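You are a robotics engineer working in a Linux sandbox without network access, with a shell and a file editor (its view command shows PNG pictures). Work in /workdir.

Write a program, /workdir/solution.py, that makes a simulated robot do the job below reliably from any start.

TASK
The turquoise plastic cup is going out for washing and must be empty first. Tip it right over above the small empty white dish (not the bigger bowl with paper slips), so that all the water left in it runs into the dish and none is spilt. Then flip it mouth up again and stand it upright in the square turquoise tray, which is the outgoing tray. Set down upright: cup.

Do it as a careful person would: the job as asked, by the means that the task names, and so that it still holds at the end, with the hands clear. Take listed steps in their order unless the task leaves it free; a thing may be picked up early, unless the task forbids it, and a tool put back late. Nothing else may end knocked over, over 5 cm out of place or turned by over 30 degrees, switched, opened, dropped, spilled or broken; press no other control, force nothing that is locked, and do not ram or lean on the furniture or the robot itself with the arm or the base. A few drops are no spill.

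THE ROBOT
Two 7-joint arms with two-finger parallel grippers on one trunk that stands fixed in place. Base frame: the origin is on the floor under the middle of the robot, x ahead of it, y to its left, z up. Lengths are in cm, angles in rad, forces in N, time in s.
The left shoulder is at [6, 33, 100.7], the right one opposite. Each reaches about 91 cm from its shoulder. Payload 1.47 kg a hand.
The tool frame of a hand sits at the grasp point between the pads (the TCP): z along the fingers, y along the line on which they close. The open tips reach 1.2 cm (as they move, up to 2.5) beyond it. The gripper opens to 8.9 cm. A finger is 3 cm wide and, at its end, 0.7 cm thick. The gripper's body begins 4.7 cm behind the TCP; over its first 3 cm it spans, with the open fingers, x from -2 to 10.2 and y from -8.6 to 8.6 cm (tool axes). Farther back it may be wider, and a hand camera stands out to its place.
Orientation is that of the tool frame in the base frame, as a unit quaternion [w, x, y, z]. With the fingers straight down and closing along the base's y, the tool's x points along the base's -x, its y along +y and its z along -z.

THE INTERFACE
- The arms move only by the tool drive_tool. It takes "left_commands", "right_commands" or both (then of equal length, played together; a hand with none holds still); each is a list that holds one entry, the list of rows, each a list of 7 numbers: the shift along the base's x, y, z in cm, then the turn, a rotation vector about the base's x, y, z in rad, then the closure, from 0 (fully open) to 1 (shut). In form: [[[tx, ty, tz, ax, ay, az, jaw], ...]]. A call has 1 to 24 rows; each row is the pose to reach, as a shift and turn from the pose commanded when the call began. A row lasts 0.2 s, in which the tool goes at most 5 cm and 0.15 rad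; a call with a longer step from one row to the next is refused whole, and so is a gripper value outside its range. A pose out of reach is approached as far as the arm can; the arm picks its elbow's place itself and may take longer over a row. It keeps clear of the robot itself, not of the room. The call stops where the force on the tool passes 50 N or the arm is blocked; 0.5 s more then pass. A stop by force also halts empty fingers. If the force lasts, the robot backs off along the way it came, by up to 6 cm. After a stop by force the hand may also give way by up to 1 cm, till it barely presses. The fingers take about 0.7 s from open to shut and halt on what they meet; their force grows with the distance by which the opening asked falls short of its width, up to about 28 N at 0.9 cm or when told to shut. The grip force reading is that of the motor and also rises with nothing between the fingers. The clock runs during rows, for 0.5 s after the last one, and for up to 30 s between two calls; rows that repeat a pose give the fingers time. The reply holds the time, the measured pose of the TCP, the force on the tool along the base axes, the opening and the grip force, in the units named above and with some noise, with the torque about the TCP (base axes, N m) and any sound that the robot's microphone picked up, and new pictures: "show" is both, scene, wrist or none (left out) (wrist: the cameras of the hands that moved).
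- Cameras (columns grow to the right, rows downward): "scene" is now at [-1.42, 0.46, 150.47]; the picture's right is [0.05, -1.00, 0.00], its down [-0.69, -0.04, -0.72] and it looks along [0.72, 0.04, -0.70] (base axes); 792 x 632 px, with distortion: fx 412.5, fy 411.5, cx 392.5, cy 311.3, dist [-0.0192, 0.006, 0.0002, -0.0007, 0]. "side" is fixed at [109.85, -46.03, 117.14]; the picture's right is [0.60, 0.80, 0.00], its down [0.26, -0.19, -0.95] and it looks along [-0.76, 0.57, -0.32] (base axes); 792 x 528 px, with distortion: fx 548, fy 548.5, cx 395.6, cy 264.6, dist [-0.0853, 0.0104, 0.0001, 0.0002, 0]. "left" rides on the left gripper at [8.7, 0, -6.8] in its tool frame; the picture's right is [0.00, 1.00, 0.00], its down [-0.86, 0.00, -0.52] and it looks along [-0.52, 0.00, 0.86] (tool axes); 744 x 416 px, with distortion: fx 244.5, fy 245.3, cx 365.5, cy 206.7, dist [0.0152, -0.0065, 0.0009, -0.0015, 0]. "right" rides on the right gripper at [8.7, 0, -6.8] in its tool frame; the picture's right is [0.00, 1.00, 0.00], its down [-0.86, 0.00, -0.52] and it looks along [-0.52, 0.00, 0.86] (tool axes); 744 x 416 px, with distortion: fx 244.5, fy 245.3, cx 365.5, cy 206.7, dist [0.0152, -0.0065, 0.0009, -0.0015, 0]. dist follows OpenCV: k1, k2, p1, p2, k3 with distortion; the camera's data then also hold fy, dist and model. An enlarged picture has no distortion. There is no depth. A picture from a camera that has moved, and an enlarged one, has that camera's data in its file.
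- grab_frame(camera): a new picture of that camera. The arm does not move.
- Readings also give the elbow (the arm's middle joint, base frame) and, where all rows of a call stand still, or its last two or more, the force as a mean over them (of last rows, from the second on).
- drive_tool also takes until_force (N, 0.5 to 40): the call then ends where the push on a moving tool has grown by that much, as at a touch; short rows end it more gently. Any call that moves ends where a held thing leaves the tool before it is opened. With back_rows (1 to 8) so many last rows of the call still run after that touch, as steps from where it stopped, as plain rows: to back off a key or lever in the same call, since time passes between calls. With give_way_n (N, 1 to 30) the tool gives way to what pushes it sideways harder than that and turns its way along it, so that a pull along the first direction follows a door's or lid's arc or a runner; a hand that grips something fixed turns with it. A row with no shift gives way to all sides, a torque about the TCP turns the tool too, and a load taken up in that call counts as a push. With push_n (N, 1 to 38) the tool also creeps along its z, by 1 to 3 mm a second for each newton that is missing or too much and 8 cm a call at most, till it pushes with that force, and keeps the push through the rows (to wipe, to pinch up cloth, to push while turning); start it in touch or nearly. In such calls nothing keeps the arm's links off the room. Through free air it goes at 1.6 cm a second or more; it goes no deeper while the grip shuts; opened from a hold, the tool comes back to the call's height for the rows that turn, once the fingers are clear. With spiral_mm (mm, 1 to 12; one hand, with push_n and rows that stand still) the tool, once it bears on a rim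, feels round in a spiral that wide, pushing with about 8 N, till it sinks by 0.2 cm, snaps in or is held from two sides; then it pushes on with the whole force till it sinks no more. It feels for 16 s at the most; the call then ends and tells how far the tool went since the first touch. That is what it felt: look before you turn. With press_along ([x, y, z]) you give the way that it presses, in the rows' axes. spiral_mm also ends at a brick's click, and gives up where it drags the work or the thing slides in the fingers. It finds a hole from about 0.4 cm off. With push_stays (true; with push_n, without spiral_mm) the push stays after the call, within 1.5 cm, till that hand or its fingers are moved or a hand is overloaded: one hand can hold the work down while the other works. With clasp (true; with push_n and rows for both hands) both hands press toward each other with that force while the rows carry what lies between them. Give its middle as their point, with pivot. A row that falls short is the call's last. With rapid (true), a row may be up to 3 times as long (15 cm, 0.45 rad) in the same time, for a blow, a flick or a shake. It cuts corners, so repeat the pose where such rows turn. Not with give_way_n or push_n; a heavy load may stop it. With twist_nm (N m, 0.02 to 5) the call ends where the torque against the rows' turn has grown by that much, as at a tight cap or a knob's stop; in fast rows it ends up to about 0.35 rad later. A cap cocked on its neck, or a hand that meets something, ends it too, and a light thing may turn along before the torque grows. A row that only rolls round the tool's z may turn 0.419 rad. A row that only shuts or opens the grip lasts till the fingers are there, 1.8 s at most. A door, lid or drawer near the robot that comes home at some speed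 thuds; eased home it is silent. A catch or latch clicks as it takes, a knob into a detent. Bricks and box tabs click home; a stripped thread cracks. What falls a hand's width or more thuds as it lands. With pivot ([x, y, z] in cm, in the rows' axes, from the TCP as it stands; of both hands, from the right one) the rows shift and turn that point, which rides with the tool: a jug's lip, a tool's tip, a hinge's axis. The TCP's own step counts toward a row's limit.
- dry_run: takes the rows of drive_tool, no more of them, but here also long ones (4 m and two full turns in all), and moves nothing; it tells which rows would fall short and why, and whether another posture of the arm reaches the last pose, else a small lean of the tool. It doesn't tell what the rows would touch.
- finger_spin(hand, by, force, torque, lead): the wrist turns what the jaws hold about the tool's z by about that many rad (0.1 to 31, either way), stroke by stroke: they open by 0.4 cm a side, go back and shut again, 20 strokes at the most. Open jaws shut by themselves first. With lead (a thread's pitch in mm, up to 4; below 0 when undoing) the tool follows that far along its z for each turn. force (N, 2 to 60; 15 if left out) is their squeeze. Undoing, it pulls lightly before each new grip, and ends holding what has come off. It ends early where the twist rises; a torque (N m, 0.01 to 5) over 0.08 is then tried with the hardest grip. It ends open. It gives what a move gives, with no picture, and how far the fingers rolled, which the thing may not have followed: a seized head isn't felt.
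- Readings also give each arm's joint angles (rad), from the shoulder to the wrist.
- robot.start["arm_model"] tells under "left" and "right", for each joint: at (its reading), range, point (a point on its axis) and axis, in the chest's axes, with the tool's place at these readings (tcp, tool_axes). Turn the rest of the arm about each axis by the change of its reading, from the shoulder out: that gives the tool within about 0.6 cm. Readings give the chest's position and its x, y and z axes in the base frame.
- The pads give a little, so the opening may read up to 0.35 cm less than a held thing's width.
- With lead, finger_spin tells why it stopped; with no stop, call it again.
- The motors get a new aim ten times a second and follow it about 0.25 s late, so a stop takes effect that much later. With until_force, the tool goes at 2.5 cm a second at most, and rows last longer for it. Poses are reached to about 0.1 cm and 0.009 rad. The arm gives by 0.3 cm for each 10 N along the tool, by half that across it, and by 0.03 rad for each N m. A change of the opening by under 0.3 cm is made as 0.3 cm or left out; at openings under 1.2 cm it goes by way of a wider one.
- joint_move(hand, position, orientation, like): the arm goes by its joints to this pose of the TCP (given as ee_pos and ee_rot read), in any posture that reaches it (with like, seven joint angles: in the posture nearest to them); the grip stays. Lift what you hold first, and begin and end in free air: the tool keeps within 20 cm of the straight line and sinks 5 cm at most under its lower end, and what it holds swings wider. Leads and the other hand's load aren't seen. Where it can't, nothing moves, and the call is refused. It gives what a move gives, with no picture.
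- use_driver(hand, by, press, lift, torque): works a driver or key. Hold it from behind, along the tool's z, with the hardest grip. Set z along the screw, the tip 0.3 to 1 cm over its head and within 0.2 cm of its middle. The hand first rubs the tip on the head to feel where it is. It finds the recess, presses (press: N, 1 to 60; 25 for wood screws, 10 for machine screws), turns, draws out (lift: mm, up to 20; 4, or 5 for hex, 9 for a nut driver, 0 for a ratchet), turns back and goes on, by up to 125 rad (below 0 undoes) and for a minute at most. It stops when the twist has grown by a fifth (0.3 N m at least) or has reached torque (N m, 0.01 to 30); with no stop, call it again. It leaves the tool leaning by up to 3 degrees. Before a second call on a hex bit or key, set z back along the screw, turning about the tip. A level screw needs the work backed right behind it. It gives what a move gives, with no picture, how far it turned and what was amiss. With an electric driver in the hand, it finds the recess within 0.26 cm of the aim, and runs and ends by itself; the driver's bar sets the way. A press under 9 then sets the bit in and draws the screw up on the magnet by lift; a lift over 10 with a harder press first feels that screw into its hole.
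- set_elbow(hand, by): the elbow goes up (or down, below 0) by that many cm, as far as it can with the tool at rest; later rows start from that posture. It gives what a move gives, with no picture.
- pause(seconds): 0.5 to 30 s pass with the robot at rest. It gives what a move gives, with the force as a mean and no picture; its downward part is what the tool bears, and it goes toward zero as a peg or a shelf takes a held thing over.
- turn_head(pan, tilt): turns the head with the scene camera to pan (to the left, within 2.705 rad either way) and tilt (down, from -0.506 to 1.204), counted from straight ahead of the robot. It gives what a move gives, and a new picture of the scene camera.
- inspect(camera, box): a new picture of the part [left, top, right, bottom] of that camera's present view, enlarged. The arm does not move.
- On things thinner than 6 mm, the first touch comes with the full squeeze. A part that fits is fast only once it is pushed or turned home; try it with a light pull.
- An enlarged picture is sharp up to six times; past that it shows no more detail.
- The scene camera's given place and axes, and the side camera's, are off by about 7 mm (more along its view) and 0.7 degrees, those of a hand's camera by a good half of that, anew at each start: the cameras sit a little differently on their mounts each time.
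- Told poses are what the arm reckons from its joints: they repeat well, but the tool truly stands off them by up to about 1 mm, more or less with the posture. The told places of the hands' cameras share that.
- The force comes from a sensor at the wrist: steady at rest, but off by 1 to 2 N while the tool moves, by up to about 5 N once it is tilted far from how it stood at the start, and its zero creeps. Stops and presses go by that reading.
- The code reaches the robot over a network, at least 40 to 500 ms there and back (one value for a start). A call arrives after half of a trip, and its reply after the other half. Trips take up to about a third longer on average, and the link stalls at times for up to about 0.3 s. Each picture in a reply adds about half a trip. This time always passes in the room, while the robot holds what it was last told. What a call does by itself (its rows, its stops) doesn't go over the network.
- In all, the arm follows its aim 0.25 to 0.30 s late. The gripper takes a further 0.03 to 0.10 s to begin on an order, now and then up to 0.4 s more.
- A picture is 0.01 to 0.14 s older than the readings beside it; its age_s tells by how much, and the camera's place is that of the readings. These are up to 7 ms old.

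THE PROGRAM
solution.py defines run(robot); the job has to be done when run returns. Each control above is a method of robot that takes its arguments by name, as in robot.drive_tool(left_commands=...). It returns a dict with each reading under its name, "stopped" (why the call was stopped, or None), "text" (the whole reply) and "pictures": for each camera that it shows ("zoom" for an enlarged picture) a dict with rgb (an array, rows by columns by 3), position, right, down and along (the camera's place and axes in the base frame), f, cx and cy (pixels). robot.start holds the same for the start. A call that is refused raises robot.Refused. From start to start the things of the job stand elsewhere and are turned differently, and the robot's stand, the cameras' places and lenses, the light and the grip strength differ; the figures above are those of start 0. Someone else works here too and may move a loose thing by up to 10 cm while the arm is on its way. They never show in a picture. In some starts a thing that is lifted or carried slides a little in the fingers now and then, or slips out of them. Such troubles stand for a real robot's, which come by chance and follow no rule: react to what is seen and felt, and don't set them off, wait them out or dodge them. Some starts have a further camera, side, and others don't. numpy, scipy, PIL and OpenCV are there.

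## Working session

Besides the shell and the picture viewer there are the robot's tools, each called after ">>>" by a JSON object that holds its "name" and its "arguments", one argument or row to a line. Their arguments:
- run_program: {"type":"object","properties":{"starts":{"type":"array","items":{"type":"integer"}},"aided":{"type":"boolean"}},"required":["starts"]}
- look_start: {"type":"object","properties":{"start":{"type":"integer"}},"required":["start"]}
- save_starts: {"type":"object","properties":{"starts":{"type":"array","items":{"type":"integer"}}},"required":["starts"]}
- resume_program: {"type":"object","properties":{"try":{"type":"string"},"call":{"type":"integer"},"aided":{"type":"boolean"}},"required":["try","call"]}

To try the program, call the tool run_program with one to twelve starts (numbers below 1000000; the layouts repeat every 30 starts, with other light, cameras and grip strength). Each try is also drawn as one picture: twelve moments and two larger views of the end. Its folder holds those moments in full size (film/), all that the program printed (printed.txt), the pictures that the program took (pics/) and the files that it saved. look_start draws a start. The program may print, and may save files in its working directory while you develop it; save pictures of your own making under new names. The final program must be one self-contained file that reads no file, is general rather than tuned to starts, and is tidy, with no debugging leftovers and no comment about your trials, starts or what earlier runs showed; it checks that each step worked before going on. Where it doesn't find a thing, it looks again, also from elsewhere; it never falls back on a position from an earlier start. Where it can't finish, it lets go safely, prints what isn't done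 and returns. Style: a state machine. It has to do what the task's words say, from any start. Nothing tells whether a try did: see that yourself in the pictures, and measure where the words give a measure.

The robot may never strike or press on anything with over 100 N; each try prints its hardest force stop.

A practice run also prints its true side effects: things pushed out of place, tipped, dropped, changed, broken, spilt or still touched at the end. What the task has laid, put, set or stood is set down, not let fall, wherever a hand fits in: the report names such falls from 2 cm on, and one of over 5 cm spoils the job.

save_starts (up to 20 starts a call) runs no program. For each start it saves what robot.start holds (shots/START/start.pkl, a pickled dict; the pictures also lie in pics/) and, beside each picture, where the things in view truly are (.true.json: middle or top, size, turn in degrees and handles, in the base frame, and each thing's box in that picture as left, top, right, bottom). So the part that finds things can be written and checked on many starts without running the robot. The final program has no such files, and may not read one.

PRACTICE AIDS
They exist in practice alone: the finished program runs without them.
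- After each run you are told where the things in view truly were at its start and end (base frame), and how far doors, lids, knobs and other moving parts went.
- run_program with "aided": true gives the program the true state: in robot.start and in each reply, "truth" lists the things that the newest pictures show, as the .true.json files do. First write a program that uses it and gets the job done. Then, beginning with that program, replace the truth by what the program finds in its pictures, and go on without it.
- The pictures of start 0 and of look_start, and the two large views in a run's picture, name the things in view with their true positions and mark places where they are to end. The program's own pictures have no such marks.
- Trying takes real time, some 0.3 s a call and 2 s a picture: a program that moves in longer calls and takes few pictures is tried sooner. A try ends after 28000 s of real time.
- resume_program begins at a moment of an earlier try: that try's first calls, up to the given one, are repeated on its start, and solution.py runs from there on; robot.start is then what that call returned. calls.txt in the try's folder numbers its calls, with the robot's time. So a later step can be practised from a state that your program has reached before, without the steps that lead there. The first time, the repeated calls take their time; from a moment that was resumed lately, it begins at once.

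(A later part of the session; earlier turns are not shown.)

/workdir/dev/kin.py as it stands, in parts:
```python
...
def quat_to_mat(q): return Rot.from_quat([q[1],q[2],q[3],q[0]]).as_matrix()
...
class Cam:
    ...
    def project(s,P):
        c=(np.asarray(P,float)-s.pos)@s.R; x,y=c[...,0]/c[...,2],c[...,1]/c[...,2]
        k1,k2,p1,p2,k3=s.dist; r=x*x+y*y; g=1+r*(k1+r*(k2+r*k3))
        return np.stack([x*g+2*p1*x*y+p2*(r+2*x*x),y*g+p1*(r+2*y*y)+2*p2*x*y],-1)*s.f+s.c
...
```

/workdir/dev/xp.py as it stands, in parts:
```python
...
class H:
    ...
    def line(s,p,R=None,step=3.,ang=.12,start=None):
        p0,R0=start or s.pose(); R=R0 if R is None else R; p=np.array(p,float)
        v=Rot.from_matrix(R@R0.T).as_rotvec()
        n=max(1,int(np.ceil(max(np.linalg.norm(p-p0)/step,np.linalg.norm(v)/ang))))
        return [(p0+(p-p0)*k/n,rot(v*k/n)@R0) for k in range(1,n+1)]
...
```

View /workdir/pics/b.png

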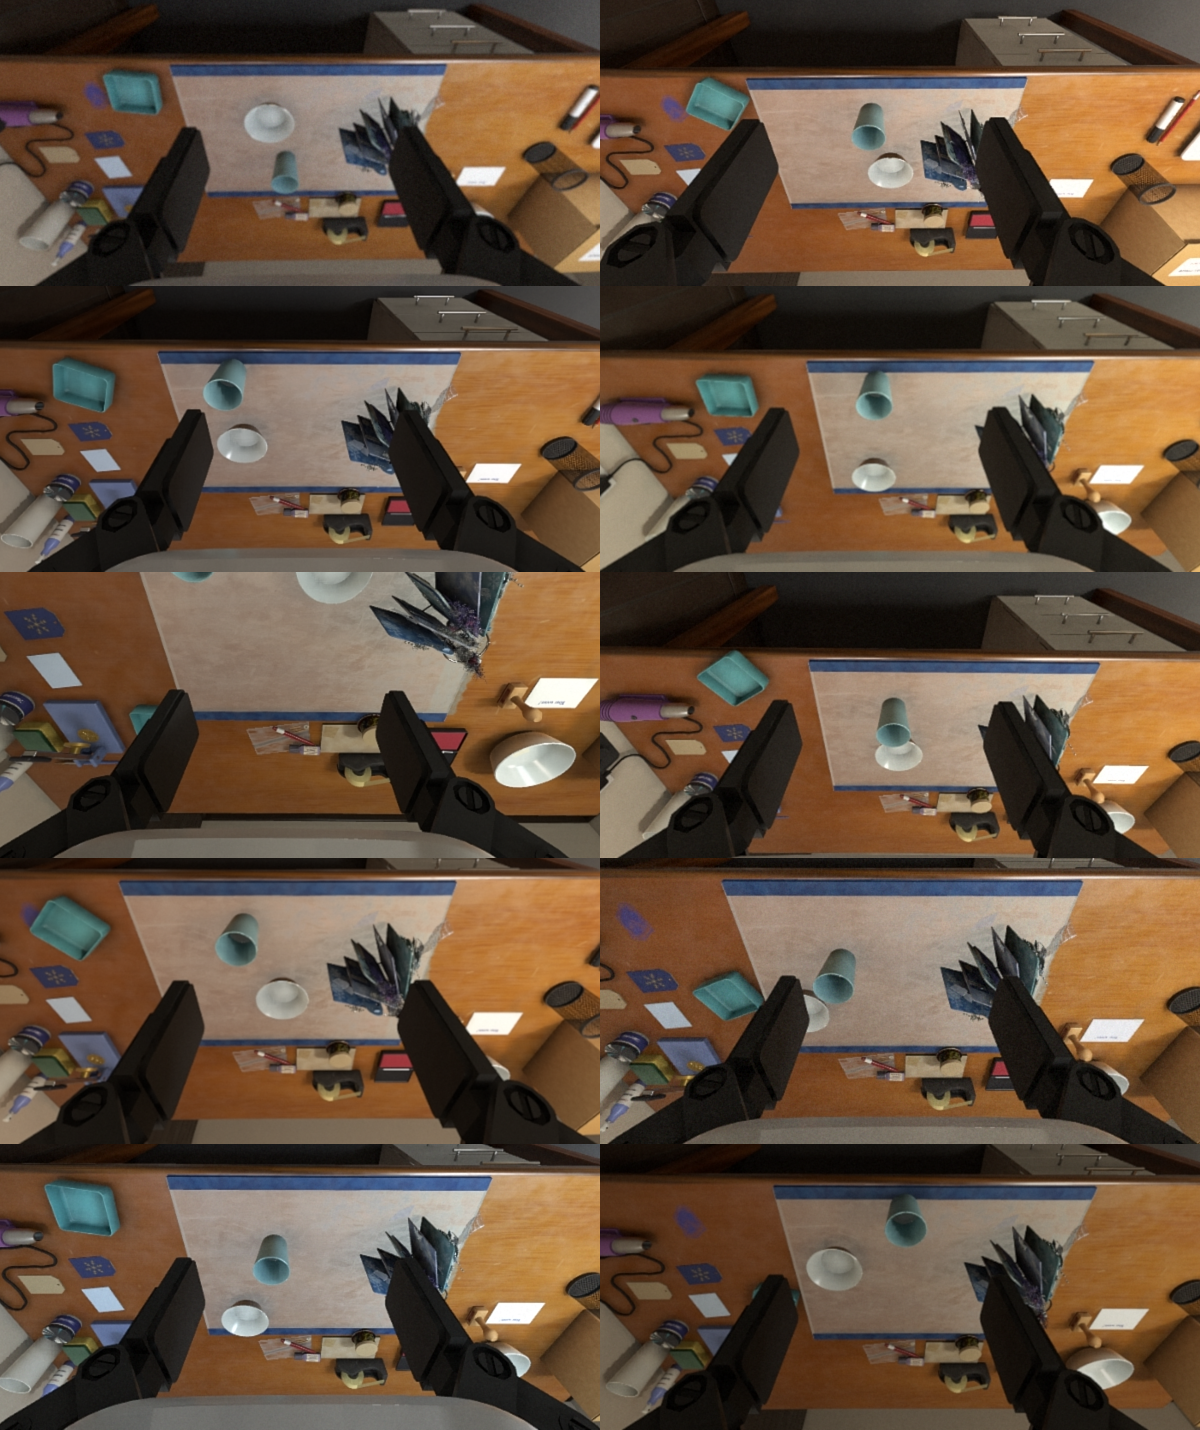

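```bash
cd /workdir; cat > dev/t5.py <<'E'
import pickle,sys,os; sys.path.insert(0,'dev'); sys.path.insert(0,'.')
from kin import *
np.set_printoptions(precision=2,suppress=True,linewidth=200)
for s in sorted(int(x) for x in os.listdir('shots'))[:24]:
    st=pickle.load(open(f'shots/{s}/start.pkl','rb'))
    o=[]
    for h in ('left','right'):
        c=Cam(st['pictures'][h]); p=np.array(st[h+'_ee_pos']); R=quat_to_mat(st[h+'_ee_rot'])
        o+= [(c.pos-p)@R,c.R[:,2]@R,c.f[0],c.rgb.shape[:2]]
    c=Cam(st['pictures']['scene'])
    print(s,*o[:6],c.pos,c.f[0],c.rgb.shape[:2])
E
python3 dev/t5.py
```

```text
0 [ 8.63 -0.1  -6.86] [-0.52 -0.    0.86] 244.5 (416, 744) [ 8.58 -0.07 -6.75] [-0.52 -0.    0.86] [ -1.42   0.46 150.47] 412.5 (632, 792)
1 [ 8.67  0.08 -6.82] [-0.52 -0.    0.86] 244.5 (416, 744) [ 8.64  0.09 -6.79] [-0.52  0.    0.86] [ -2.88   1.16 148.59] 401.1 (632, 792)
2 [ 8.61 -0.08 -6.85] [-0.52 -0.    0.86] 244.5 (416, 744) [ 8.6  -0.06 -6.78] [-0.52  0.    0.86] [ -1.06  -1.96 151.6 ] 337.7 (632, 792)
3 [ 8.66  0.15 -6.84] [-0.52 -0.    0.86] 244.5 (416, 744) [ 8.73  0.07 -6.78] [-0.52 -0.    0.86] [ -1.87  -1.61 149.97] 309.0 (632, 792)
4 [ 8.75  0.09 -6.83] [-0.52 -0.    0.86] 244.5 (416, 744) [ 8.74  0.06 -6.8 ] [-0.52 -0.    0.86] [ -1.17   2.17 151.46] 332.3 (632, 792)
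5 [ 8.61  0.1  -6.88] [-0.52  0.    0.86] 244.5 (416, 744) [ 8.65  0.12 -6.78] [-0.52  0.    0.86] [ -2.44  -1.14 149.09] 365.7 (632, 792)
6 [ 8.74 -0.08 -6.86] [-0.52 -0.    0.85] 244.5 (416, 744) [ 8.7  -0.12 -6.78] [-0.52 -0.    0.86] [ -1.55  -0.59 150.25] 382.8 (632, 792)
7 [ 8.63  0.11 -6.84] [-0.52 -0.    0.86] 244.5 (416, 744) [ 8.68  0.09 -6.79] [-0.52 -0.    0.86] [ -2.73   1.62 148.85] 353.0 (632, 792)
8 [ 8.56  0.05 -6.86] [-0.52  0.    0.86] 244.5 (416, 744) [ 8.61  0.08 -6.77] [-0.52  0.    0.86] [ -0.57   0.44 152.39] 334.8 (632, 792)
9 [ 8.69 -0.08 -6.85] [-0.52 -0.    0.86] 244.5 (416, 744) [ 8.64 -0.04 -6.78] [-0.52 -0.    0.86] [ -1.97   1.5  149.78] 387.5 (632, 792)
10 [ 8.58  0.   -6.82] [-0.52 -0.    0.86] 244.5 (416, 744) [ 8.58  0.05 -6.76] [-0.52 -0.    0.85] [ -1.95  -0.56 149.64] 390.2 (632, 792)
11 [ 8.67 -0.09 -6.85] [-0.52 -0.    0.86] 244.5 (416, 744) [ 8.63 -0.09 -6.75] [-0.52 -0.    0.86] [ -0.82   0.22 151.69] 369.2 (632, 792)
12 [ 8.55 -0.08 -6.89] [-0.52 -0.    0.86] 244.5 (416, 744) [ 8.56 -0.03 -6.77] [-0.52 -0.    0.86] [ -1.06  -2.05 151.67] 311.0 (632, 792)
13 [ 8.57  0.   -6.85] [-0.52  0.    0.86] 244.5 (416, 744) [ 8.49  0.01 -6.64] [-0.52  0.    0.86] [ -2.02  -0.71 149.56] 358.1 (632, 792)
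14 [ 8.64 -0.12 -6.87] [-0.52 -0.    0.86] 244.5 (416, 744) [ 8.58 -0.05 -6.78] [-0.52  0.    0.86] [ -2.27  -0.47 149.21] 341.5 (632, 792)
15 [ 8.72  0.08 -6.84] [-0.52 -0.    0.86] 244.5 (416, 744) [ 8.71  0.06 -6.75] [-0.52 -0.    0.86] [ -3.     0.45 148.39] 391.2 (632, 792)
16 [ 8.69 -0.1  -6.83] [-0.52 -0.    0.86] 244.5 (416, 744) [ 8.67 -0.07 -6.78] [-0.52  0.    0.86] [ -1.18   1.32 151.09] 361.1 (632, 792)
17 [ 8.59  0.09 -6.85] [-0.52 -0.    0.85] 244.5 (416, 744) [ 8.7   0.11 -6.75] [-0.52  0.    0.85] [ -1.42  -1.64 150.72] 309.6 (632, 792)
18 [ 8.57 -0.03 -6.83] [-0.52 -0.    0.86] 244.5 (416, 744) [ 8.58 -0.03 -6.75] [-0.52  0.    0.86] [ -1.21  -0.77 150.88] 366.9 (632, 792)
19 [ 8.7   0.11 -6.87] [-0.52  0.    0.86] 244.5 (416, 744) [ 8.74  0.05 -6.77] [-0.52  0.    0.85] [ -1.    -1.   151.38] 422.6 (632, 792)
20 [ 8.68  0.11 -6.89] [-0.52 -0.    0.86] 244.5 (416, 744) [ 8.7   0.03 -6.78] [-0.52 -0.    0.86] [ -0.8    0.57 151.76] 392.2 (632, 792)
21 [ 8.66  0.07 -6.83] [-0.52  0.    0.86] 244.5 (416, 744) [ 8.69  0.1  -6.8 ] [-0.52 -0.    0.86] [ -2.59  -1.17 148.92] 357.3 (632, 792)
22 [ 8.75  0.05 -6.85] [-0.52 -0.    0.86] 244.5 (416, 744) [ 8.74  0.02 -6.79] [-0.52 -0.    0.86] [ -1.09   1.51 151.33] 362.6 (632, 792)
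23 [ 8.54  0.02 -6.87] [-0.52  0.    0.86] 244.5 (416, 744) [ 8.58  0.06 -6.78] [-0.52  0.    0.86] [ -0.73  -2.08 152.56] 335.2 (632, 792)
```

```bash
cd /workdir; cat > dev/t6.py <<'E'
import pickle,sys,os; sys.path.insert(0,'dev'); sys.path.insert(0,'.')
from kin import *
ims=[]
allm=[]
for s in sorted(int(x) for x in os.listdir('shots')):
    st=pickle.load(open(f'shots/{s}/start.pkl','rb'))
    for h in ('left','right'): allm.append(st['pictures'][h]['rgb'])
med=np.median(np.array(allm),0).astype(np.uint8)
st=pickle.load(open(f'shots/4/start.pkl','rb')); h='left'
for rgb in (med,st['pictures'][h]['rgb']):
    c=Cam(st['pictures'][h]); p=np.array(st[h+'_ee_pos']); R=quat_to_mat(st[h+'_ee_rot'])
    S=3
    im=cv2.resize((255*(rgb/255.)**.5).astype(np.uint8),None,fx=S,fy=S,interpolation=cv2.INTER_CUBIC)
    for sg in (-1,1):
        V=np.array([[x,sg*y,z] for x in(-1.5,1.5) for y in (4.45,5.15) for z in(-2.5,1.2)])
        uv=((c.project(p+V@R.T)+.5)*S).astype(int)
        for i in range(8):
            for j in range(i):
                if bin(i^j).count('1')==1: cv2.line(im,tuple(uv[i]),tuple(uv[j]),(0,255,0),1)
    ims.append(im[230*S:,130*S:600*S])
cv2.imwrite('pics/a.png',np.vstack(ims)[...,::-1])
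E
python3 dev/t6.py
```

```text
(no output)
```

View /workdir/pics/a.png

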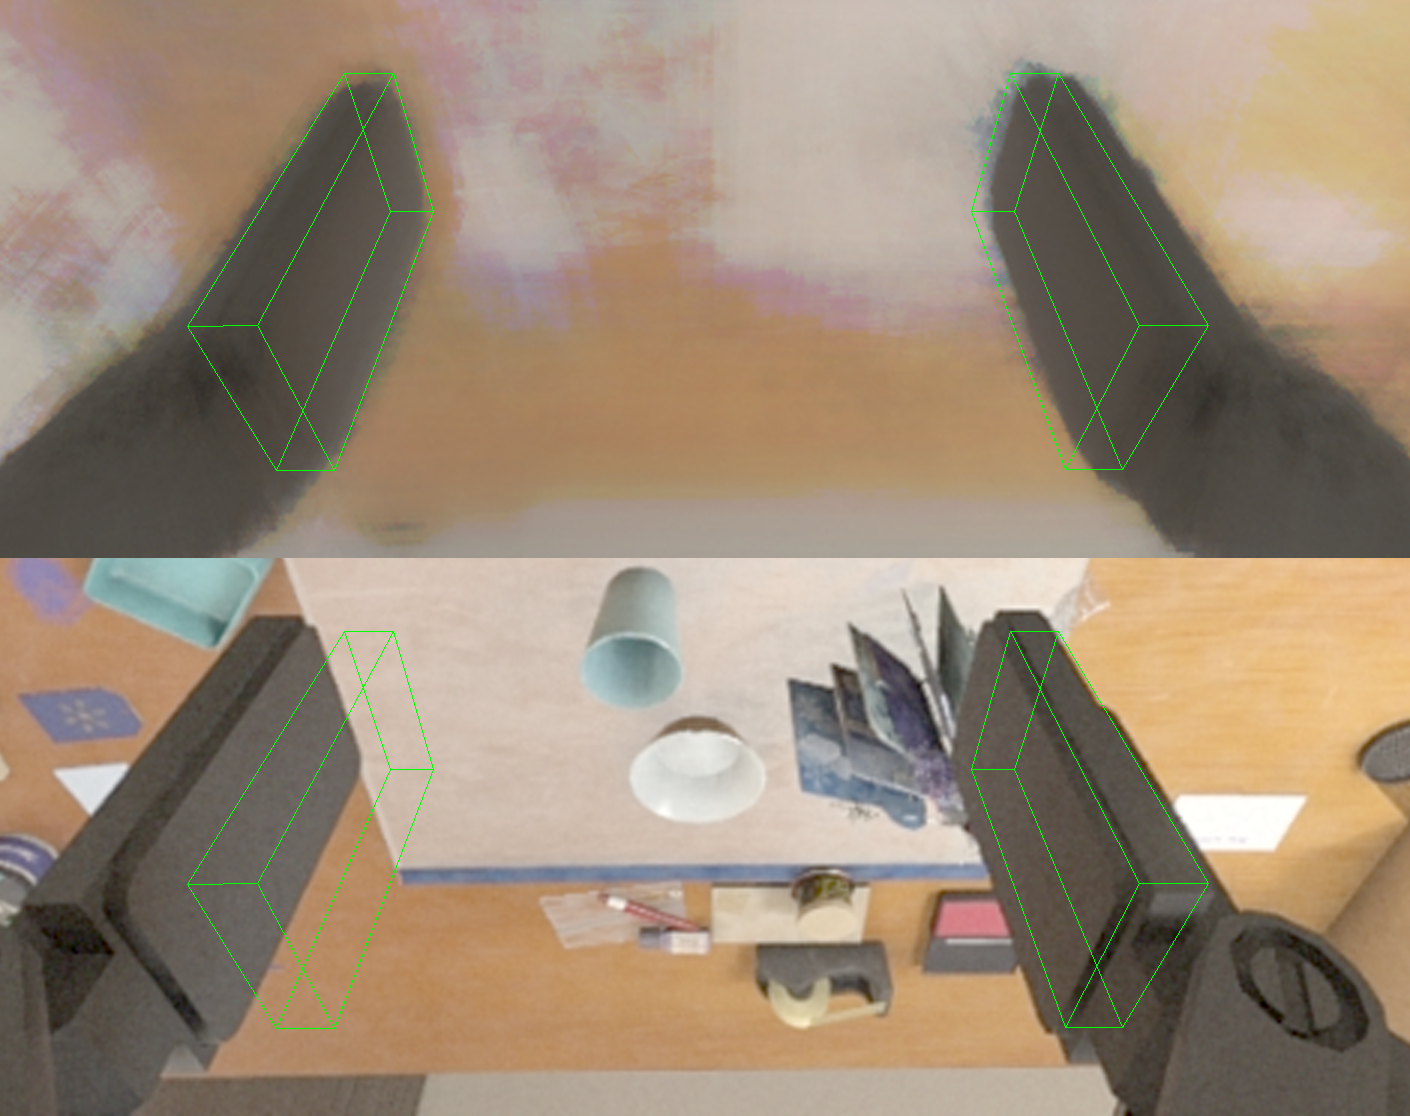

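```bash
cd /workdir; cat > solution.py <<'E'
import sys; sys.path.insert(0,'/workdir/dev')
from xp import *
DOWN=np.diag([-1.,1,-1])
def both(robot,last,pl,pr,**k):
    rows={}
    n=int(max(np.linalg.norm(np.array(p)-last[h+'_ee_pos']) for h,p in(('left',pl),('right',pr)))/4.5)+1
    for h,p in(('left',pl),('right',pr)):
        d=np.array(p)-last[h+'_ee_pos']
        rows[h+'_commands']=[[[*map(float,d*i/n),0,0,0,0] for i in range(1,n+1)]]
    return robot.drive_tool(**rows,**k)
def run(robot):
    out=[robot.start]
    out.append(both(robot,out[-1],[60,22,108],[60,-14,108],show='wrist'))
    out.append(both(robot,out[-1],[32,36,116],[32,-33,116]))
    out.append(robot.turn_head(pan=0.05,tilt=0.8))
    print(out[1]['right_elbow'],out[2]['right_elbow'],out[2]['left_elbow'],out[2]['right_joint angles'],out[1]['stopped'],out[2]['stopped'])
    pickle.dump(out,open('log.pkl','wb'))
E
```

```text
(no output)
```

>>> {"name": "run_program", "arguments": {
  "starts": [2,4,6,9,13,15,16,18,19,21,23,28]
}}

```text
start 2: the program ran to its end; ended at 8 s after 3 calls; force stops 0; side effects: none; picture: runs/005_start2/film.png
truly, at the start (base frame, cm): brush water cup middle [80.6, 18.0, 79.9], turned -114.0 degrees; white sorting dish middle [64.9, 14.3, 77.4], turned -33.0 degrees; scrap tray top [57.1, -16.2, 75.4], turned -7.0 degrees; scrap tray middle [57.1, -16.2, 76.5], turned -7.0 degrees
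truly, at the end (base frame, cm): brush water cup middle [80.6, 18.0, 79.9], turned -114.0 degrees; white sorting dish middle [64.9, 14.3, 77.4], turned -33.0 degrees; scrap tray top [57.1, -16.2, 75.4], turned -7.0 degrees
truly, parts that move: blue album back cover turns from 0 (shut) to 120 (open) degrees: 0 at the start, 0 to 0 on the way, 0 at the end; pocket album page turns from 0 (shut) to 120 (open) degrees: 0 at the start, 0 to 0 on the way, 0 at the end; pale blue album page turns from 0 (shut) to 120 (open) degrees: 0 at the start, 0 to 0 on the way, 0 at the end; silver yarn wrap turns from 0 (shut) to 170 (open) degrees: 0 at the start, 0 to 0 on the way, 0 at the end; thick yarn strands turns from 0 (shut) to 170 (open) degrees: -0 at the start, -0 to -0 on the way, -0 at the end; teal album cover turns from 0 (shut) to 150 (open) degrees: -0 at the start, -0 to -0 on the way, -0 at the end; upper yarn knot turns from 0 (shut) to 190 (open) degrees: 0 at the start, 0 to 0 on the way, 0 at the end; long yarn tassel turns from 0 (shut) to 190 (open) degrees: -0 at the start, -0 to -0 on the way, -0 at the end
[19.48, -25.3, 126.11] [-5.7, -44.38, 125.58] [-5.91, 45.2, 125.1] [0.663, -0.744, -0.353, 2.046, -0.243, 1.801, -2.798] None None

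start 4: the program ran to its end; ended at 7 s after 3 calls; force stops 0; side effects: none; picture: runs/005_start4/film.png
truly, at the start (base frame, cm): brush water cup middle [60.1, 19.8, 79.9], turned -26.0 degrees; white sorting dish middle [77.8, 24.2, 77.4], turned -114.0 degrees; scrap tray top [56.7, -14.5, 75.4], turned 143.0 degrees; scrap tray middle [56.7, -14.5, 76.5], turned 143.0 degrees
truly, at the end (base frame, cm): brush water cup middle [60.1, 19.8, 79.9], turned -26.0 degrees; white sorting dish middle [77.8, 24.2, 77.4], turned -114.0 degrees; scrap tray top [56.7, -14.5, 75.4], turned 143.0 degrees
truly, parts that move: blue album back cover turns from 0 (shut) to 120 (open) degrees: 0 at the start, 0 to 0 on the way, 0 at the end; pocket album page turns from 0 (shut) to 120 (open) degrees: 0 at the start, 0 to 0 on the way, 0 at the end; pale blue album page turns from 0 (shut) to 120 (open) degrees: 0 at the start, 0 to 0 on the way, 0 at the end; silver yarn wrap turns from 0 (shut) to 170 (open) degrees: 0 at the start, 0 to 0 on the way, 0 at the end; thick yarn strands turns from 0 (shut) to 170 (open) degrees: -0 at the start, -0 to -0 on the way, -0 at the end; teal album cover turns from 0 (shut) to 150 (open) degrees: -0 at the start, -0 to -0 on the way, -0 at the end; upper yarn knot turns from 0 (shut) to 190 (open) degrees: 0 at the start, 0 to 0 on the way, 0 at the end; long yarn tassel turns from 0 (shut) to 190 (open) degrees: -0 at the start, -0 to -0 on the way, -0 at the end
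[19.89, -27.0, 126.29] [-6.61, -41.19, 126.42] [-0.8, 53.13, 121.6] [0.487, -0.7, -0.265, 2.047, -0.176, 1.773, -2.896] None None

start 6: the program ran to its end; ended at 8 s after 3 calls; force stops 0; side effects: none; picture: runs/005_start6/film.png
truly, at the start (base frame, cm): brush water cup middle [63.1, 11.1, 79.9], turned 19.0 degrees; white sorting dish middle [84.8, 30.1, 77.4], turned 121.0 degrees; scrap tray top [64.6, -12.4, 75.4], turned -92.0 degrees
truly, at the end (base frame, cm): brush water cup middle [63.1, 11.1, 79.9], turned 19.0 degrees; white sorting dish middle [84.8, 30.1, 77.4], turned 121.0 degrees; scrap tray top [64.6, -12.4, 75.4], turned -92.0 degrees
truly, parts that move: blue album back cover turns from 0 (shut) to 120 (open) degrees: 0 at the start, 0 to 0 on the way, 0 at the end; pocket album page turns from 0 (shut) to 120 (open) degrees: 0 at the start, 0 to 0 on the way, 0 at the end; pale blue album page turns from 0 (shut) to 120 (open) degrees: 0 at the start, 0 to 0 on the way, 0 at the end; teal album cover turns from 0 (shut) to 150 (open) degrees: -0 at the start, -0 to -0 on the way, -0 at the end; silver yarn wrap turns from 0 (shut) to 170 (open) degrees: 0 at the start, 0 to 0 on the way, 0 at the end; thick yarn strands turns from 0 (shut) to 170 (open) degrees: -0 at the start, -0 to -0 on the way, -0 at the end; button slides from 0 (shut) to 2 (open) mm: -0 at the start, -0 to -0 on the way, -0 at the end; long yarn tassel turns from 0 (shut) to 190 (open) degrees: -0 at the start, -0 to -0 on the way, -0 at the end
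[19.82, -26.71, 126.32] [-6.68, -41.3, 126.28] [-1.79, 52.0, 122.18] [0.489, -0.705, -0.271, 2.056, -0.178, 1.77, -2.896] None None

start 9: the program ran to its end; ended at 7 s after 3 calls; force stops 0; side effects: none; picture: runs/005_start9/film.png
truly, at the start (base frame, cm): brush water cup middle [60.5, 25.6, 79.9], turned -4.0 degrees; white sorting dish middle [76.1, 29.5, 77.4], turned -1.0 degrees; scrap tray top [68.3, -12.9, 75.4], turned -74.0 degrees; scrap tray middle [68.3, -12.9, 76.5], turned -74.0 degrees
truly, at the end (base frame, cm): brush water cup middle [60.5, 25.6, 79.9], turned -4.0 degrees; white sorting dish middle [76.1, 29.5, 77.4], turned -1.0 degrees; scrap tray top [68.3, -12.9, 75.4], turned -74.0 degrees; teal album cover middle [58.0, 49.2, 81.8], turned to -0.0 degrees (shut 0.0, open 150.0)
truly, parts that move: blue album back cover turns from 0 (shut) to 120 (open) degrees: 0 at the start, 0 to 0 on the way, 0 at the end; pale blue album page turns from 0 (shut) to 120 (open) degrees: 0 at the start, 0 to 0 on the way, 0 at the end; silver yarn wrap turns from 0 (shut) to 170 (open) degrees: 0 at the start, 0 to 0 on the way, 0 at the end; pocket album page turns from 0 (shut) to 120 (open) degrees: 0 at the start, 0 to 0 on the way, 0 at the end; thick yarn strands turns from 0 (shut) to 170 (open) degrees: -0 at the start, -0 to -0 on the way, -0 at the end; long yarn tassel turns from 0 (shut) to 190 (open) degrees: -0 at the start, -0 to -0 on the way, -0 at the end; upper yarn knot turns from 0 (shut) to 190 (open) degrees: 0 at the start, 0 to 0 on the way, 0 at the end; teal album cover turns from 0 (shut) to 150 (open) degrees: -0 at the start, -0 to -0 on the way, -0 at the end
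[19.79, -27.09, 126.39] [-6.8, -40.79, 126.39] [-1.0, 52.9, 121.7] [0.461, -0.698, -0.255, 2.053, -0.166, 1.768, -2.909] None None

start 13: the program ran to its end; ended at 8 s after 3 calls; force stops 0; side effects: none; picture: runs/005_start13/film.png
truly, at the start (base frame, cm): brush water cup middle [60.7, 7.7, 79.9], turned -123.0 degrees; white sorting dish middle [90.7, 6.0, 77.4], turned 178.0 degrees; scrap tray top [63.8, -25.6, 75.4], turned -4.0 degrees
truly, at the end (base frame, cm): brush water cup middle [60.7, 7.7, 79.9], turned -123.0 degrees; white sorting dish middle [90.7, 6.0, 77.4], turned 178.0 degrees; scrap tray top [63.8, -25.6, 75.4], turned -4.0 degrees
truly, parts that move: blue album back cover turns from 0 (shut) to 120 (open) degrees: 0 at the start, 0 to 0 on the way, 0 at the end; pocket album page turns from 0 (shut) to 120 (open) degrees: 0 at the start, 0 to 0 on the way, 0 at the end; pale blue album page turns from 0 (shut) to 120 (open) degrees: 0 at the start, 0 to 0 on the way, 0 at the end; teal album cover turns from 0 (shut) to 150 (open) degrees: -0 at the start, -0 to -0 on the way, -0 at the end; silver yarn wrap turns from 0 (shut) to 170 (open) degrees: 0 at the start, 0 to 0 on the way, 0 at the end; thick yarn strands turns from 0 (shut) to 170 (open) degrees: -0 at the start, -0 to -0 on the way, -0 at the end; upper yarn knot turns from 0 (shut) to 190 (open) degrees: 0 at the start, 0 to 0 on the way, 0 at the end; long yarn tassel turns from 0 (shut) to 190 (open) degrees: -0 at the start, -0 to -0 on the way, -0 at the end
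[19.0, -23.4, 125.7] [-3.3, -48.7, 124.2] [-6.0, 44.9, 125.19] [0.909, -0.813, -0.461, 2.039, -0.342, 1.847, -2.658] None None

start 15: the program ran to its end; ended at 9 s after 3 calls; force stops 0; side effects: none; picture: runs/005_start15/film.png
truly, at the start (base frame, cm): brush water cup middle [34.2, 0.0, 79.9], turned 39.0 degrees; white sorting dish middle [36.7, 19.6, 77.4], turned -120.0 degrees; scrap tray top [74.0, -18.6, 75.4], turned -94.0 degrees; blue album back cover middle [45.7, 31.8, 81.4], turned to 0.0 degrees (shut 0.0, open 120.0); purple tasselled tag middle [41.0, 35.5, 83.2], turned -90.0 degrees; pale blue album page middle [44.4, 34.7, 81.3], turned to 0.0 degrees (shut 0.0, open 120.0); pocket album page middle [41.1, 35.0, 80.7], turned to 0.0 degrees (shut 0.0, open 120.0); silver yarn wrap middle [48.0, 38.9, 86.0], turned to 0.0 degrees (shut 0.0, open 170.0); thick yarn strands middle [46.1, 39.5, 84.8], turned to -0.0 degrees (shut 0.0, open 170.0); winter mini album middle [41.6, 38.3, 82.1], turned -90.0 degrees; teal album cover middle [38.0, 39.2, 81.8], turned to -0.0 degrees (shut 0.0, open 150.0); upper yarn knot middle [49.0, 40.6, 86.0], turned to 0.0 degrees (shut 0.0, open 190.0); long yarn tassel middle [48.1, 38.3, 83.0], turned to -0.0 degrees (shut 0.0, open 190.0); lilac vellum scrap middle [33.6, 34.3, 75.6], its own corners [[31.5, 36.3, 75.6], [32.9, 33.4, 75.6], [35.5, 31.7, 75.6], [34.4, 35.7, 75.6]], 100% lying open; sheer ribbon end middle [50.9, 41.6, 83.5], its own corners [[50.8, 41.4, 85.6], [52.0, 42.1, 81.8], [50.9, 41.7, 81.5], [49.8, 41.2, 85.2]], 20% lying open; round album tag middle [40.6, 42.9, 80.2], turned to 0.0 degrees (shut 0.0, open 150.0)
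truly, at the end (base frame, cm): brush water cup middle [34.2, 0.0, 79.9], turned 39.0 degrees; white sorting dish middle [36.7, 19.6, 77.4], turned -120.0 degrees; scrap tray top [74.0, -18.6, 75.4], turned -94.0 degrees; silver yarn wrap middle [48.0, 38.9, 86.0], turned to 0.0 degrees (shut 0.0, open 170.0); thick yarn strands middle [46.1, 39.5, 84.8], turned to -0.0 degrees (shut 0.0, open 170.0); upper yarn knot middle [49.0, 40.6, 86.0], turned to 0.0 degrees (shut 0.0, open 190.0); purple tasselled tag middle [41.0, 35.5, 83.2], turned -90.0 degrees; teal album cover middle [38.0, 39.2, 81.8], turned to -0.0 degrees (shut 0.0, open 150.0); winter mini album middle [41.6, 38.3, 82.1], turned -90.0 degrees; pocket album page middle [41.1, 35.0, 80.7], turned to 0.0 degrees (shut 0.0, open 120.0); long yarn tassel middle [48.1, 38.3, 83.0], turned to -0.0 degrees (shut 0.0, open 190.0); pale blue album page middle [44.4, 34.7, 81.3], turned to 0.0 degrees (shut 0.0, open 120.0); blue album back cover middle [45.7, 31.8, 81.4], turned to 0.0 degrees (shut 0.0, open 120.0); round album tag middle [40.6, 42.9, 80.2], turned to 0.0 degrees (shut 0.0, open 150.0); sheer ribbon end middle [50.9, 41.6, 83.5], its own corners [[50.8, 41.4, 85.6], [52.0, 42.1, 81.8], [50.9, 41.7, 81.5], [49.8, 41.2, 85.2]], 20% lying open; lilac vellum scrap middle [33.6, 34.3, 75.6], its own corners [[31.5, 36.3, 75.6], [32.9, 33.4, 75.6], [35.5, 31.7, 75.6], [34.4, 35.7, 75.6]], 100% lying open
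truly, parts that move: blue album back cover turns from 0 (shut) to 120 (open) degrees: 0 at the start, 0 to 0 on the way, 0 at the end; pale blue album page turns from 0 (shut) to 120 (open) degrees: 0 at the start, 0 to 0 on the way, 0 at the end; pocket album page turns from 0 (shut) to 120 (open) degrees: 0 at the start, 0 to 0 on the way, 0 at the end; silver yarn wrap turns from 0 (shut) to 170 (open) degrees: 0 at the start, 0 to 0 on the way, 0 at the end; thick yarn strands turns from 0 (shut) to 170 (open) degrees: -0 at the start, -0 to -0 on the way, -0 at the end; teal album cover turns from 0 (shut) to 150 (open) degrees: -0 at the start, -0 to -0 on the way, -0 at the end; upper yarn knot turns from 0 (shut) to 190 (open) degrees: 0 at the start, 0 to 0 on the way, 0 at the end; long yarn tassel turns from 0 (shut) to 190 (open) degrees: -0 at the start, -0 to -0 on the way, -0 at the end
[19.31, -24.51, 125.99] [-4.59, -46.28, 125.11] [-5.99, 45.01, 125.2] [0.775, -0.766, -0.407, 2.042, -0.286, 1.815, -2.737] None None

start 16: the program ran to its end; ended at 7 s after 3 calls; force stops 0; side effects: none; picture: runs/005_start16/film.png
truly, at the start (base frame, cm): brush water cup middle [58.1, -4.9, 79.9], turned -35.0 degrees; white sorting dish middle [57.2, 9.7, 77.4], turned 61.0 degrees; scrap tray top [86.5, -18.8, 75.4], turned 11.0 degrees; purple tasselled tag middle [66.0, 35.5, 83.2], turned -90.0 degrees; teal album cover middle [63.0, 39.2, 81.8], turned to -0.0 degrees (shut 0.0, open 150.0); lilac vellum scrap middle [58.6, 34.3, 75.6], its own corners [[56.5, 36.3, 75.6], [57.9, 33.4, 75.6], [60.5, 31.7, 75.6], [59.4, 35.7, 75.6]], 100% lying open; pocket album page middle [66.1, 35.0, 80.7], turned to 0.0 degrees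 (shut 0.0, open 120.0); winter mini album middle [66.6, 38.3, 82.1], turned -90.0 degrees; blue album back cover middle [70.7, 31.8, 81.4], turned to 0.0 degrees (shut 0.0, open 120.0); pale blue album page middle [69.4, 34.6, 81.3], turned to 0.0 degrees (shut 0.0, open 120.0); thick yarn strands middle [71.1, 39.5, 84.8], turned to -0.0 degrees (shut 0.0, open 170.0); silver yarn wrap middle [73.0, 38.9, 86.0], turned to 0.0 degrees (shut 0.0, open 170.0); round album tag middle [65.6, 42.9, 80.2], turned to 0.0 degrees (shut 0.0, open 150.0); long yarn tassel middle [73.1, 38.3, 83.0], turned to -0.0 degrees (shut 0.0, open 190.0); upper yarn knot middle [74.0, 40.6, 86.0], turned to 0.0 degrees (shut 0.0, open 190.0)
truly, at the end (base frame, cm): brush water cup middle [58.1, -4.9, 79.9], turned -35.0 degrees; white sorting dish middle [57.2, 9.7, 77.4], turned 61.0 degrees; scrap tray top [86.5, -18.8, 75.4], turned 11.0 degrees
truly, parts that move: teal album cover turns from 0 (shut) to 150 (open) degrees: -0 at the start, -0 to -0 on the way, -0 at the end; pocket album page turns from 0 (shut) to 120 (open) degrees: 0 at the start, 0 to 0 on the way, 0 at the end; blue album back cover turns from 0 (shut) to 120 (open) degrees: 0 at the start, 0 to 0 on the way, 0 at the end; pale blue album page turns from 0 (shut) to 120 (open) degrees: 0 at the start, 0 to 0 on the way, 0 at the end; thick yarn strands turns from 0 (shut) to 170 (open) degrees: -0 at the start, -0 to -0 on the way, -0 at the end; silver yarn wrap turns from 0 (shut) to 170 (open) degrees: 0 at the start, 0 to 0 on the way, 0 at the end; round album tag turns from 0 (shut) to 150 (open) degrees: 0 at the start, 0 to 0 on the way, 0 at the end; long yarn tassel turns from 0 (shut) to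 190 (open) degrees: -0 at the start, -0 to -0 on the way, -0 at the end
[24.2, -35.41, 124.1] [2.89, -54.71, 120.8] [-6.32, 43.99, 125.49] [1.3, -0.976, -0.564, 2.005, -0.504, 1.981, -2.396] None None

start 18: the program ran to its end; ended at 7 s after 3 calls; force stops 0; side effects: none; picture: runs/005_start18/film.png
truly, at the start (base frame, cm): brush water cup middle [56.5, 22.4, 79.9], turned -161.0 degrees; white sorting dish middle [89.6, 20.5, 77.4], turned -82.0 degrees; scrap tray top [61.4, -10.4, 75.4], turned -5.0 degrees; scrap tray middle [61.4, -10.4, 76.5], turned -5.0 degrees
truly, at the end (base frame, cm): brush water cup middle [56.5, 22.4, 79.9], turned -161.0 degrees; white sorting dish middle [89.6, 20.5, 77.4], turned -82.0 degrees; scrap tray top [61.4, -10.4, 75.4], turned -5.0 degrees
truly, parts that move: blue album back cover turns from 0 (shut) to 120 (open) degrees: 0 at the start, 0 to 0 on the way, 0 at the end; pale blue album page turns from 0 (shut) to 120 (open) degrees: 0 at the start, 0 to 0 on the way, 0 at the end; pocket album page turns from 0 (shut) to 120 (open) degrees: 0 at the start, 0 to 0 on the way, 0 at the end; silver yarn wrap turns from 0 (shut) to 170 (open) degrees: 0 at the start, 0 to 0 on the way, 0 at the end; thick yarn strands turns from 0 (shut) to 170 (open) degrees: -0 at the start, -0 to -0 on the way, -0 at the end; teal album cover turns from 0 (shut) to 150 (open) degrees: -0 at the start, -0 to -0 on the way, -0 at the end; long yarn tassel turns from 0 (shut) to 190 (open) degrees: -0 at the start, -0 to -0 on the way, -0 at the end; upper yarn knot turns from 0 (shut) to 190 (open) degrees: 0 at the start, 0 to 0 on the way, 0 at the end
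[19.79, -26.6, 126.29] [-6.58, -41.6, 126.3] [-6.0, 45.4, 124.99] [0.501, -0.707, -0.274, 2.053, -0.182, 1.775, -2.887] None None

start 19: the program ran to its end; ended at 7 s after 3 calls; force stops 0; side effects: none; picture: runs/005_start19/film.png
truly, at the start (base frame, cm): brush water cup middle [68.5, 15.9, 79.9], turned -130.0 degrees; white sorting dish middle [82.0, 17.3, 77.4], turned -100.0 degrees; scrap tray top [59.8, -18.3, 75.4], turned -147.0 degrees; scrap tray middle [59.8, -18.3, 76.5], turned -147.0 degrees
truly, at the end (base frame, cm): brush water cup middle [68.5, 15.9, 79.9], turned -130.0 degrees; white sorting dish middle [82.0, 17.3, 77.4], turned -100.0 degrees; scrap tray top [59.8, -18.3, 75.4], turned -147.0 degrees
truly, parts that move: blue album back cover turns from 0 (shut) to 120 (open) degrees: 0 at the start, 0 to 0 on the way, 0 at the end; pocket album page turns from 0 (shut) to 120 (open) degrees: 0 at the start, 0 to 0 on the way, 0 at the end; pale blue album page turns from 0 (shut) to 120 (open) degrees: 0 at the start, 0 to 0 on the way, 0 at the end; teal album cover turns from 0 (shut) to 150 (open) degrees: -0 at the start, -0 to -0 on the way, -0 at the end; silver yarn wrap turns from 0 (shut) to 170 (open) degrees: 0 at the start, 0 to 0 on the way, 0 at the end; thick yarn strands turns from 0 (shut) to 170 (open) degrees: -0 at the start, -0 to -0 on the way, -0 at the end; button slides from 0 (shut) to 2 (open) mm: -0 at the start, -0 to -0 on the way, -0 at the end; long yarn tassel turns from 0 (shut) to 190 (open) degrees: -0 at the start, -0 to -0 on the way, -0 at the end
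[19.5, -25.3, 126.11] [-5.5, -44.7, 125.49] [-6.1, 44.81, 125.2] [0.682, -0.745, -0.361, 2.046, -0.25, 1.799, -2.789] None None

start 21: the program ran to its end; ended at 7 s after 3 calls; force stops 0; side effects: none; picture: runs/005_start21/film.png
truly, at the start (base frame, cm): brush water cup middle [55.1, 14.5, 79.9], turned 164.0 degrees; white sorting dish middle [88.9, 17.1, 77.4], turned 108.0 degrees; scrap tray top [63.9, -28.4, 75.4], turned -3.0 degrees; purple tasselled tag middle [66.0, 35.5, 83.2], turned -90.0 degrees; teal album cover middle [63.0, 39.2, 81.8], turned to -0.0 degrees (shut 0.0, open 150.0); lilac vellum scrap middle [58.6, 34.3, 75.6], its own corners [[56.5, 36.3, 75.6], [57.9, 33.4, 75.6], [60.5, 31.7, 75.6], [59.4, 35.7, 75.6]], 100% lying open; pocket album page middle [66.1, 35.0, 80.7], turned to 0.0 degrees (shut 0.0, open 120.0); winter mini album middle [66.6, 38.3, 82.1], turned -90.0 degrees; blue album back cover middle [70.7, 31.8, 81.4], turned to 0.0 degrees (shut 0.0, open 120.0); pale blue album page middle [69.4, 34.6, 81.3], turned to 0.0 degrees (shut 0.0, open 120.0); thick yarn strands middle [71.1, 39.5, 84.8], turned to -0.0 degrees (shut 0.0, open 170.0); silver yarn wrap middle [73.0, 38.9, 86.0], turned to 0.0 degrees (shut 0.0, open 170.0); round album tag middle [65.6, 42.9, 80.2], turned to 0.0 degrees (shut 0.0, open 150.0); long yarn tassel middle [73.1, 38.3, 83.0], turned to -0.0 degrees (shut 0.0, open 190.0); upper yarn knot middle [74.0, 40.6, 86.0], turned to 0.0 degrees (shut 0.0, open 190.0)
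truly, at the end (base frame, cm): brush water cup middle [55.1, 14.5, 79.9], turned 164.0 degrees; white sorting dish middle [88.9, 17.1, 77.4], turned 108.0 degrees; scrap tray top [63.9, -28.4, 75.4], turned -3.0 degrees
truly, parts that move: teal album cover turns from 0 (shut) to 150 (open) degrees: -0 at the start, -0 to -0 on the way, -0 at the end; pocket album page turns from 0 (shut) to 120 (open) degrees: 0 at the start, 0 to 0 on the way, 0 at the end; blue album back cover turns from 0 (shut) to 120 (open) degrees: 0 at the start, 0 to 0 on the way, 0 at the end; pale blue album page turns from 0 (shut) to 120 (open) degrees: 0 at the start, 0 to 0 on the way, 0 at the end; thick yarn strands turns from 0 (shut) to 170 (open) degrees: -0 at the start, -0 to -0 on the way, -0 at the end; silver yarn wrap turns from 0 (shut) to 170 (open) degrees: 0 at the start, 0 to 0 on the way, 0 at the end; round album tag turns from 0 (shut) to 150 (open) degrees: 0 at the start, 0 to 0 on the way, 0 at the end; long yarn tassel turns from 0 (shut) to 190 (open) degrees: -0 at the start, -0 to -0 on the way, -0 at the end
[19.41, -25.09, 126.11] [-5.19, -45.0, 125.49] [-6.42, 43.8, 125.5] [0.703, -0.747, -0.372, 2.042, -0.257, 1.805, -2.777] None None

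start 23: the program ran to its end; ended at 8 s after 3 calls; force stops 0; side effects: none; picture: runs/005_start23/film.png
truly, at the start (base frame, cm): brush water cup middle [76.8, 9.0, 79.9], turned 103.0 degrees; white sorting dish middle [84.5, 23.9, 77.4], turned -43.0 degrees; scrap tray top [69.8, -21.1, 75.4], turned -51.0 degrees
truly, at the end (base frame, cm): brush water cup middle [76.8, 9.0, 79.9], turned 103.0 degrees; white sorting dish middle [84.5, 23.9, 77.4], turned -43.0 degrees; scrap tray top [69.8, -21.1, 75.4], turned -51.0 degrees
truly, parts that move: blue album back cover turns from 0 (shut) to 120 (open) degrees: 0 at the start, 0 to 0 on the way, 0 at the end; silver yarn wrap turns from 0 (shut) to 170 (open) degrees: 0 at the start, 0 to 0 on the way, 0 at the end; pocket album page turns from 0 (shut) to 120 (open) degrees: 0 at the start, 0 to 0 on the way, 0 at the end; pale blue album page turns from 0 (shut) to 120 (open) degrees: 0 at the start, 0 to 0 on the way, 0 at the end; thick yarn strands turns from 0 (shut) to 170 (open) degrees: -0 at the start, -0 to -0 on the way, -0 at the end; teal album cover turns from 0 (shut) to 150 (open) degrees: -0 at the start, -0 to -0 on the way, -0 at the end; upper yarn knot turns from 0 (shut) to 190 (open) degrees: 0 at the start, 0 to 0 on the way, 0 at the end; long yarn tassel turns from 0 (shut) to 190 (open) degrees: -0 at the start, -0 to -0 on the way, -0 at the end
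[19.6, -25.99, 126.3] [-6.09, -42.91, 126.0] [-5.8, 45.19, 125.1] [0.583, -0.719, -0.318, 2.049, -0.213, 1.782, -2.847] None None

start 28: the program ran to its end; ended at 9 s after 3 calls; force stops 0; side effects: none; picture: runs/005_start28/film.png
truly, at the start (base frame, cm): brush water cup middle [61.3, 17.7, 79.9], turned -19.0 degrees; white sorting dish middle [80.9, 3.7, 77.4], turned -7.0 degrees; scrap tray top [76.5, -19.4, 75.4], turned -129.0 degrees
truly, at the end (base frame, cm): brush water cup middle [61.3, 17.7, 79.9], turned -19.0 degrees; white sorting dish middle [80.9, 3.7, 77.4], turned -7.0 degrees; scrap tray top [76.5, -19.4, 75.4], turned -129.0 degrees
truly, parts that move: blue album back cover turns from 0 (shut) to 120 (open) degrees: 0 at the start, 0 to 0 on the way, 0 at the end; silver yarn wrap turns from 0 (shut) to 170 (open) degrees: 0 at the start, 0 to 0 on the way, 0 at the end; pocket album page turns from 0 (shut) to 120 (open) degrees: 0 at the start, 0 to 0 on the way, 0 at the end; pale blue album page turns from 0 (shut) to 120 (open) degrees: 0 at the start, 0 to 0 on the way, 0 at the end; thick yarn strands turns from 0 (shut) to 170 (open) degrees: -0 at the start, -0 to -0 on the way, -0 at the end; teal album cover turns from 0 (shut) to 150 (open) degrees: -0 at the start, -0 to -0 on the way, -0 at the end; upper yarn knot turns from 0 (shut) to 190 (open) degrees: 0 at the start, 0 to 0 on the way, 0 at the end; long yarn tassel turns from 0 (shut) to 190 (open) degrees: -0 at the start, -0 to -0 on the way, -0 at the end
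[19.72, -26.0, 126.19] [-6.21, -42.9, 126.01] [0.9, 14.19, 123.2] [0.578, -0.723, -0.314, 2.049, -0.211, 1.785, -2.85] None None
```

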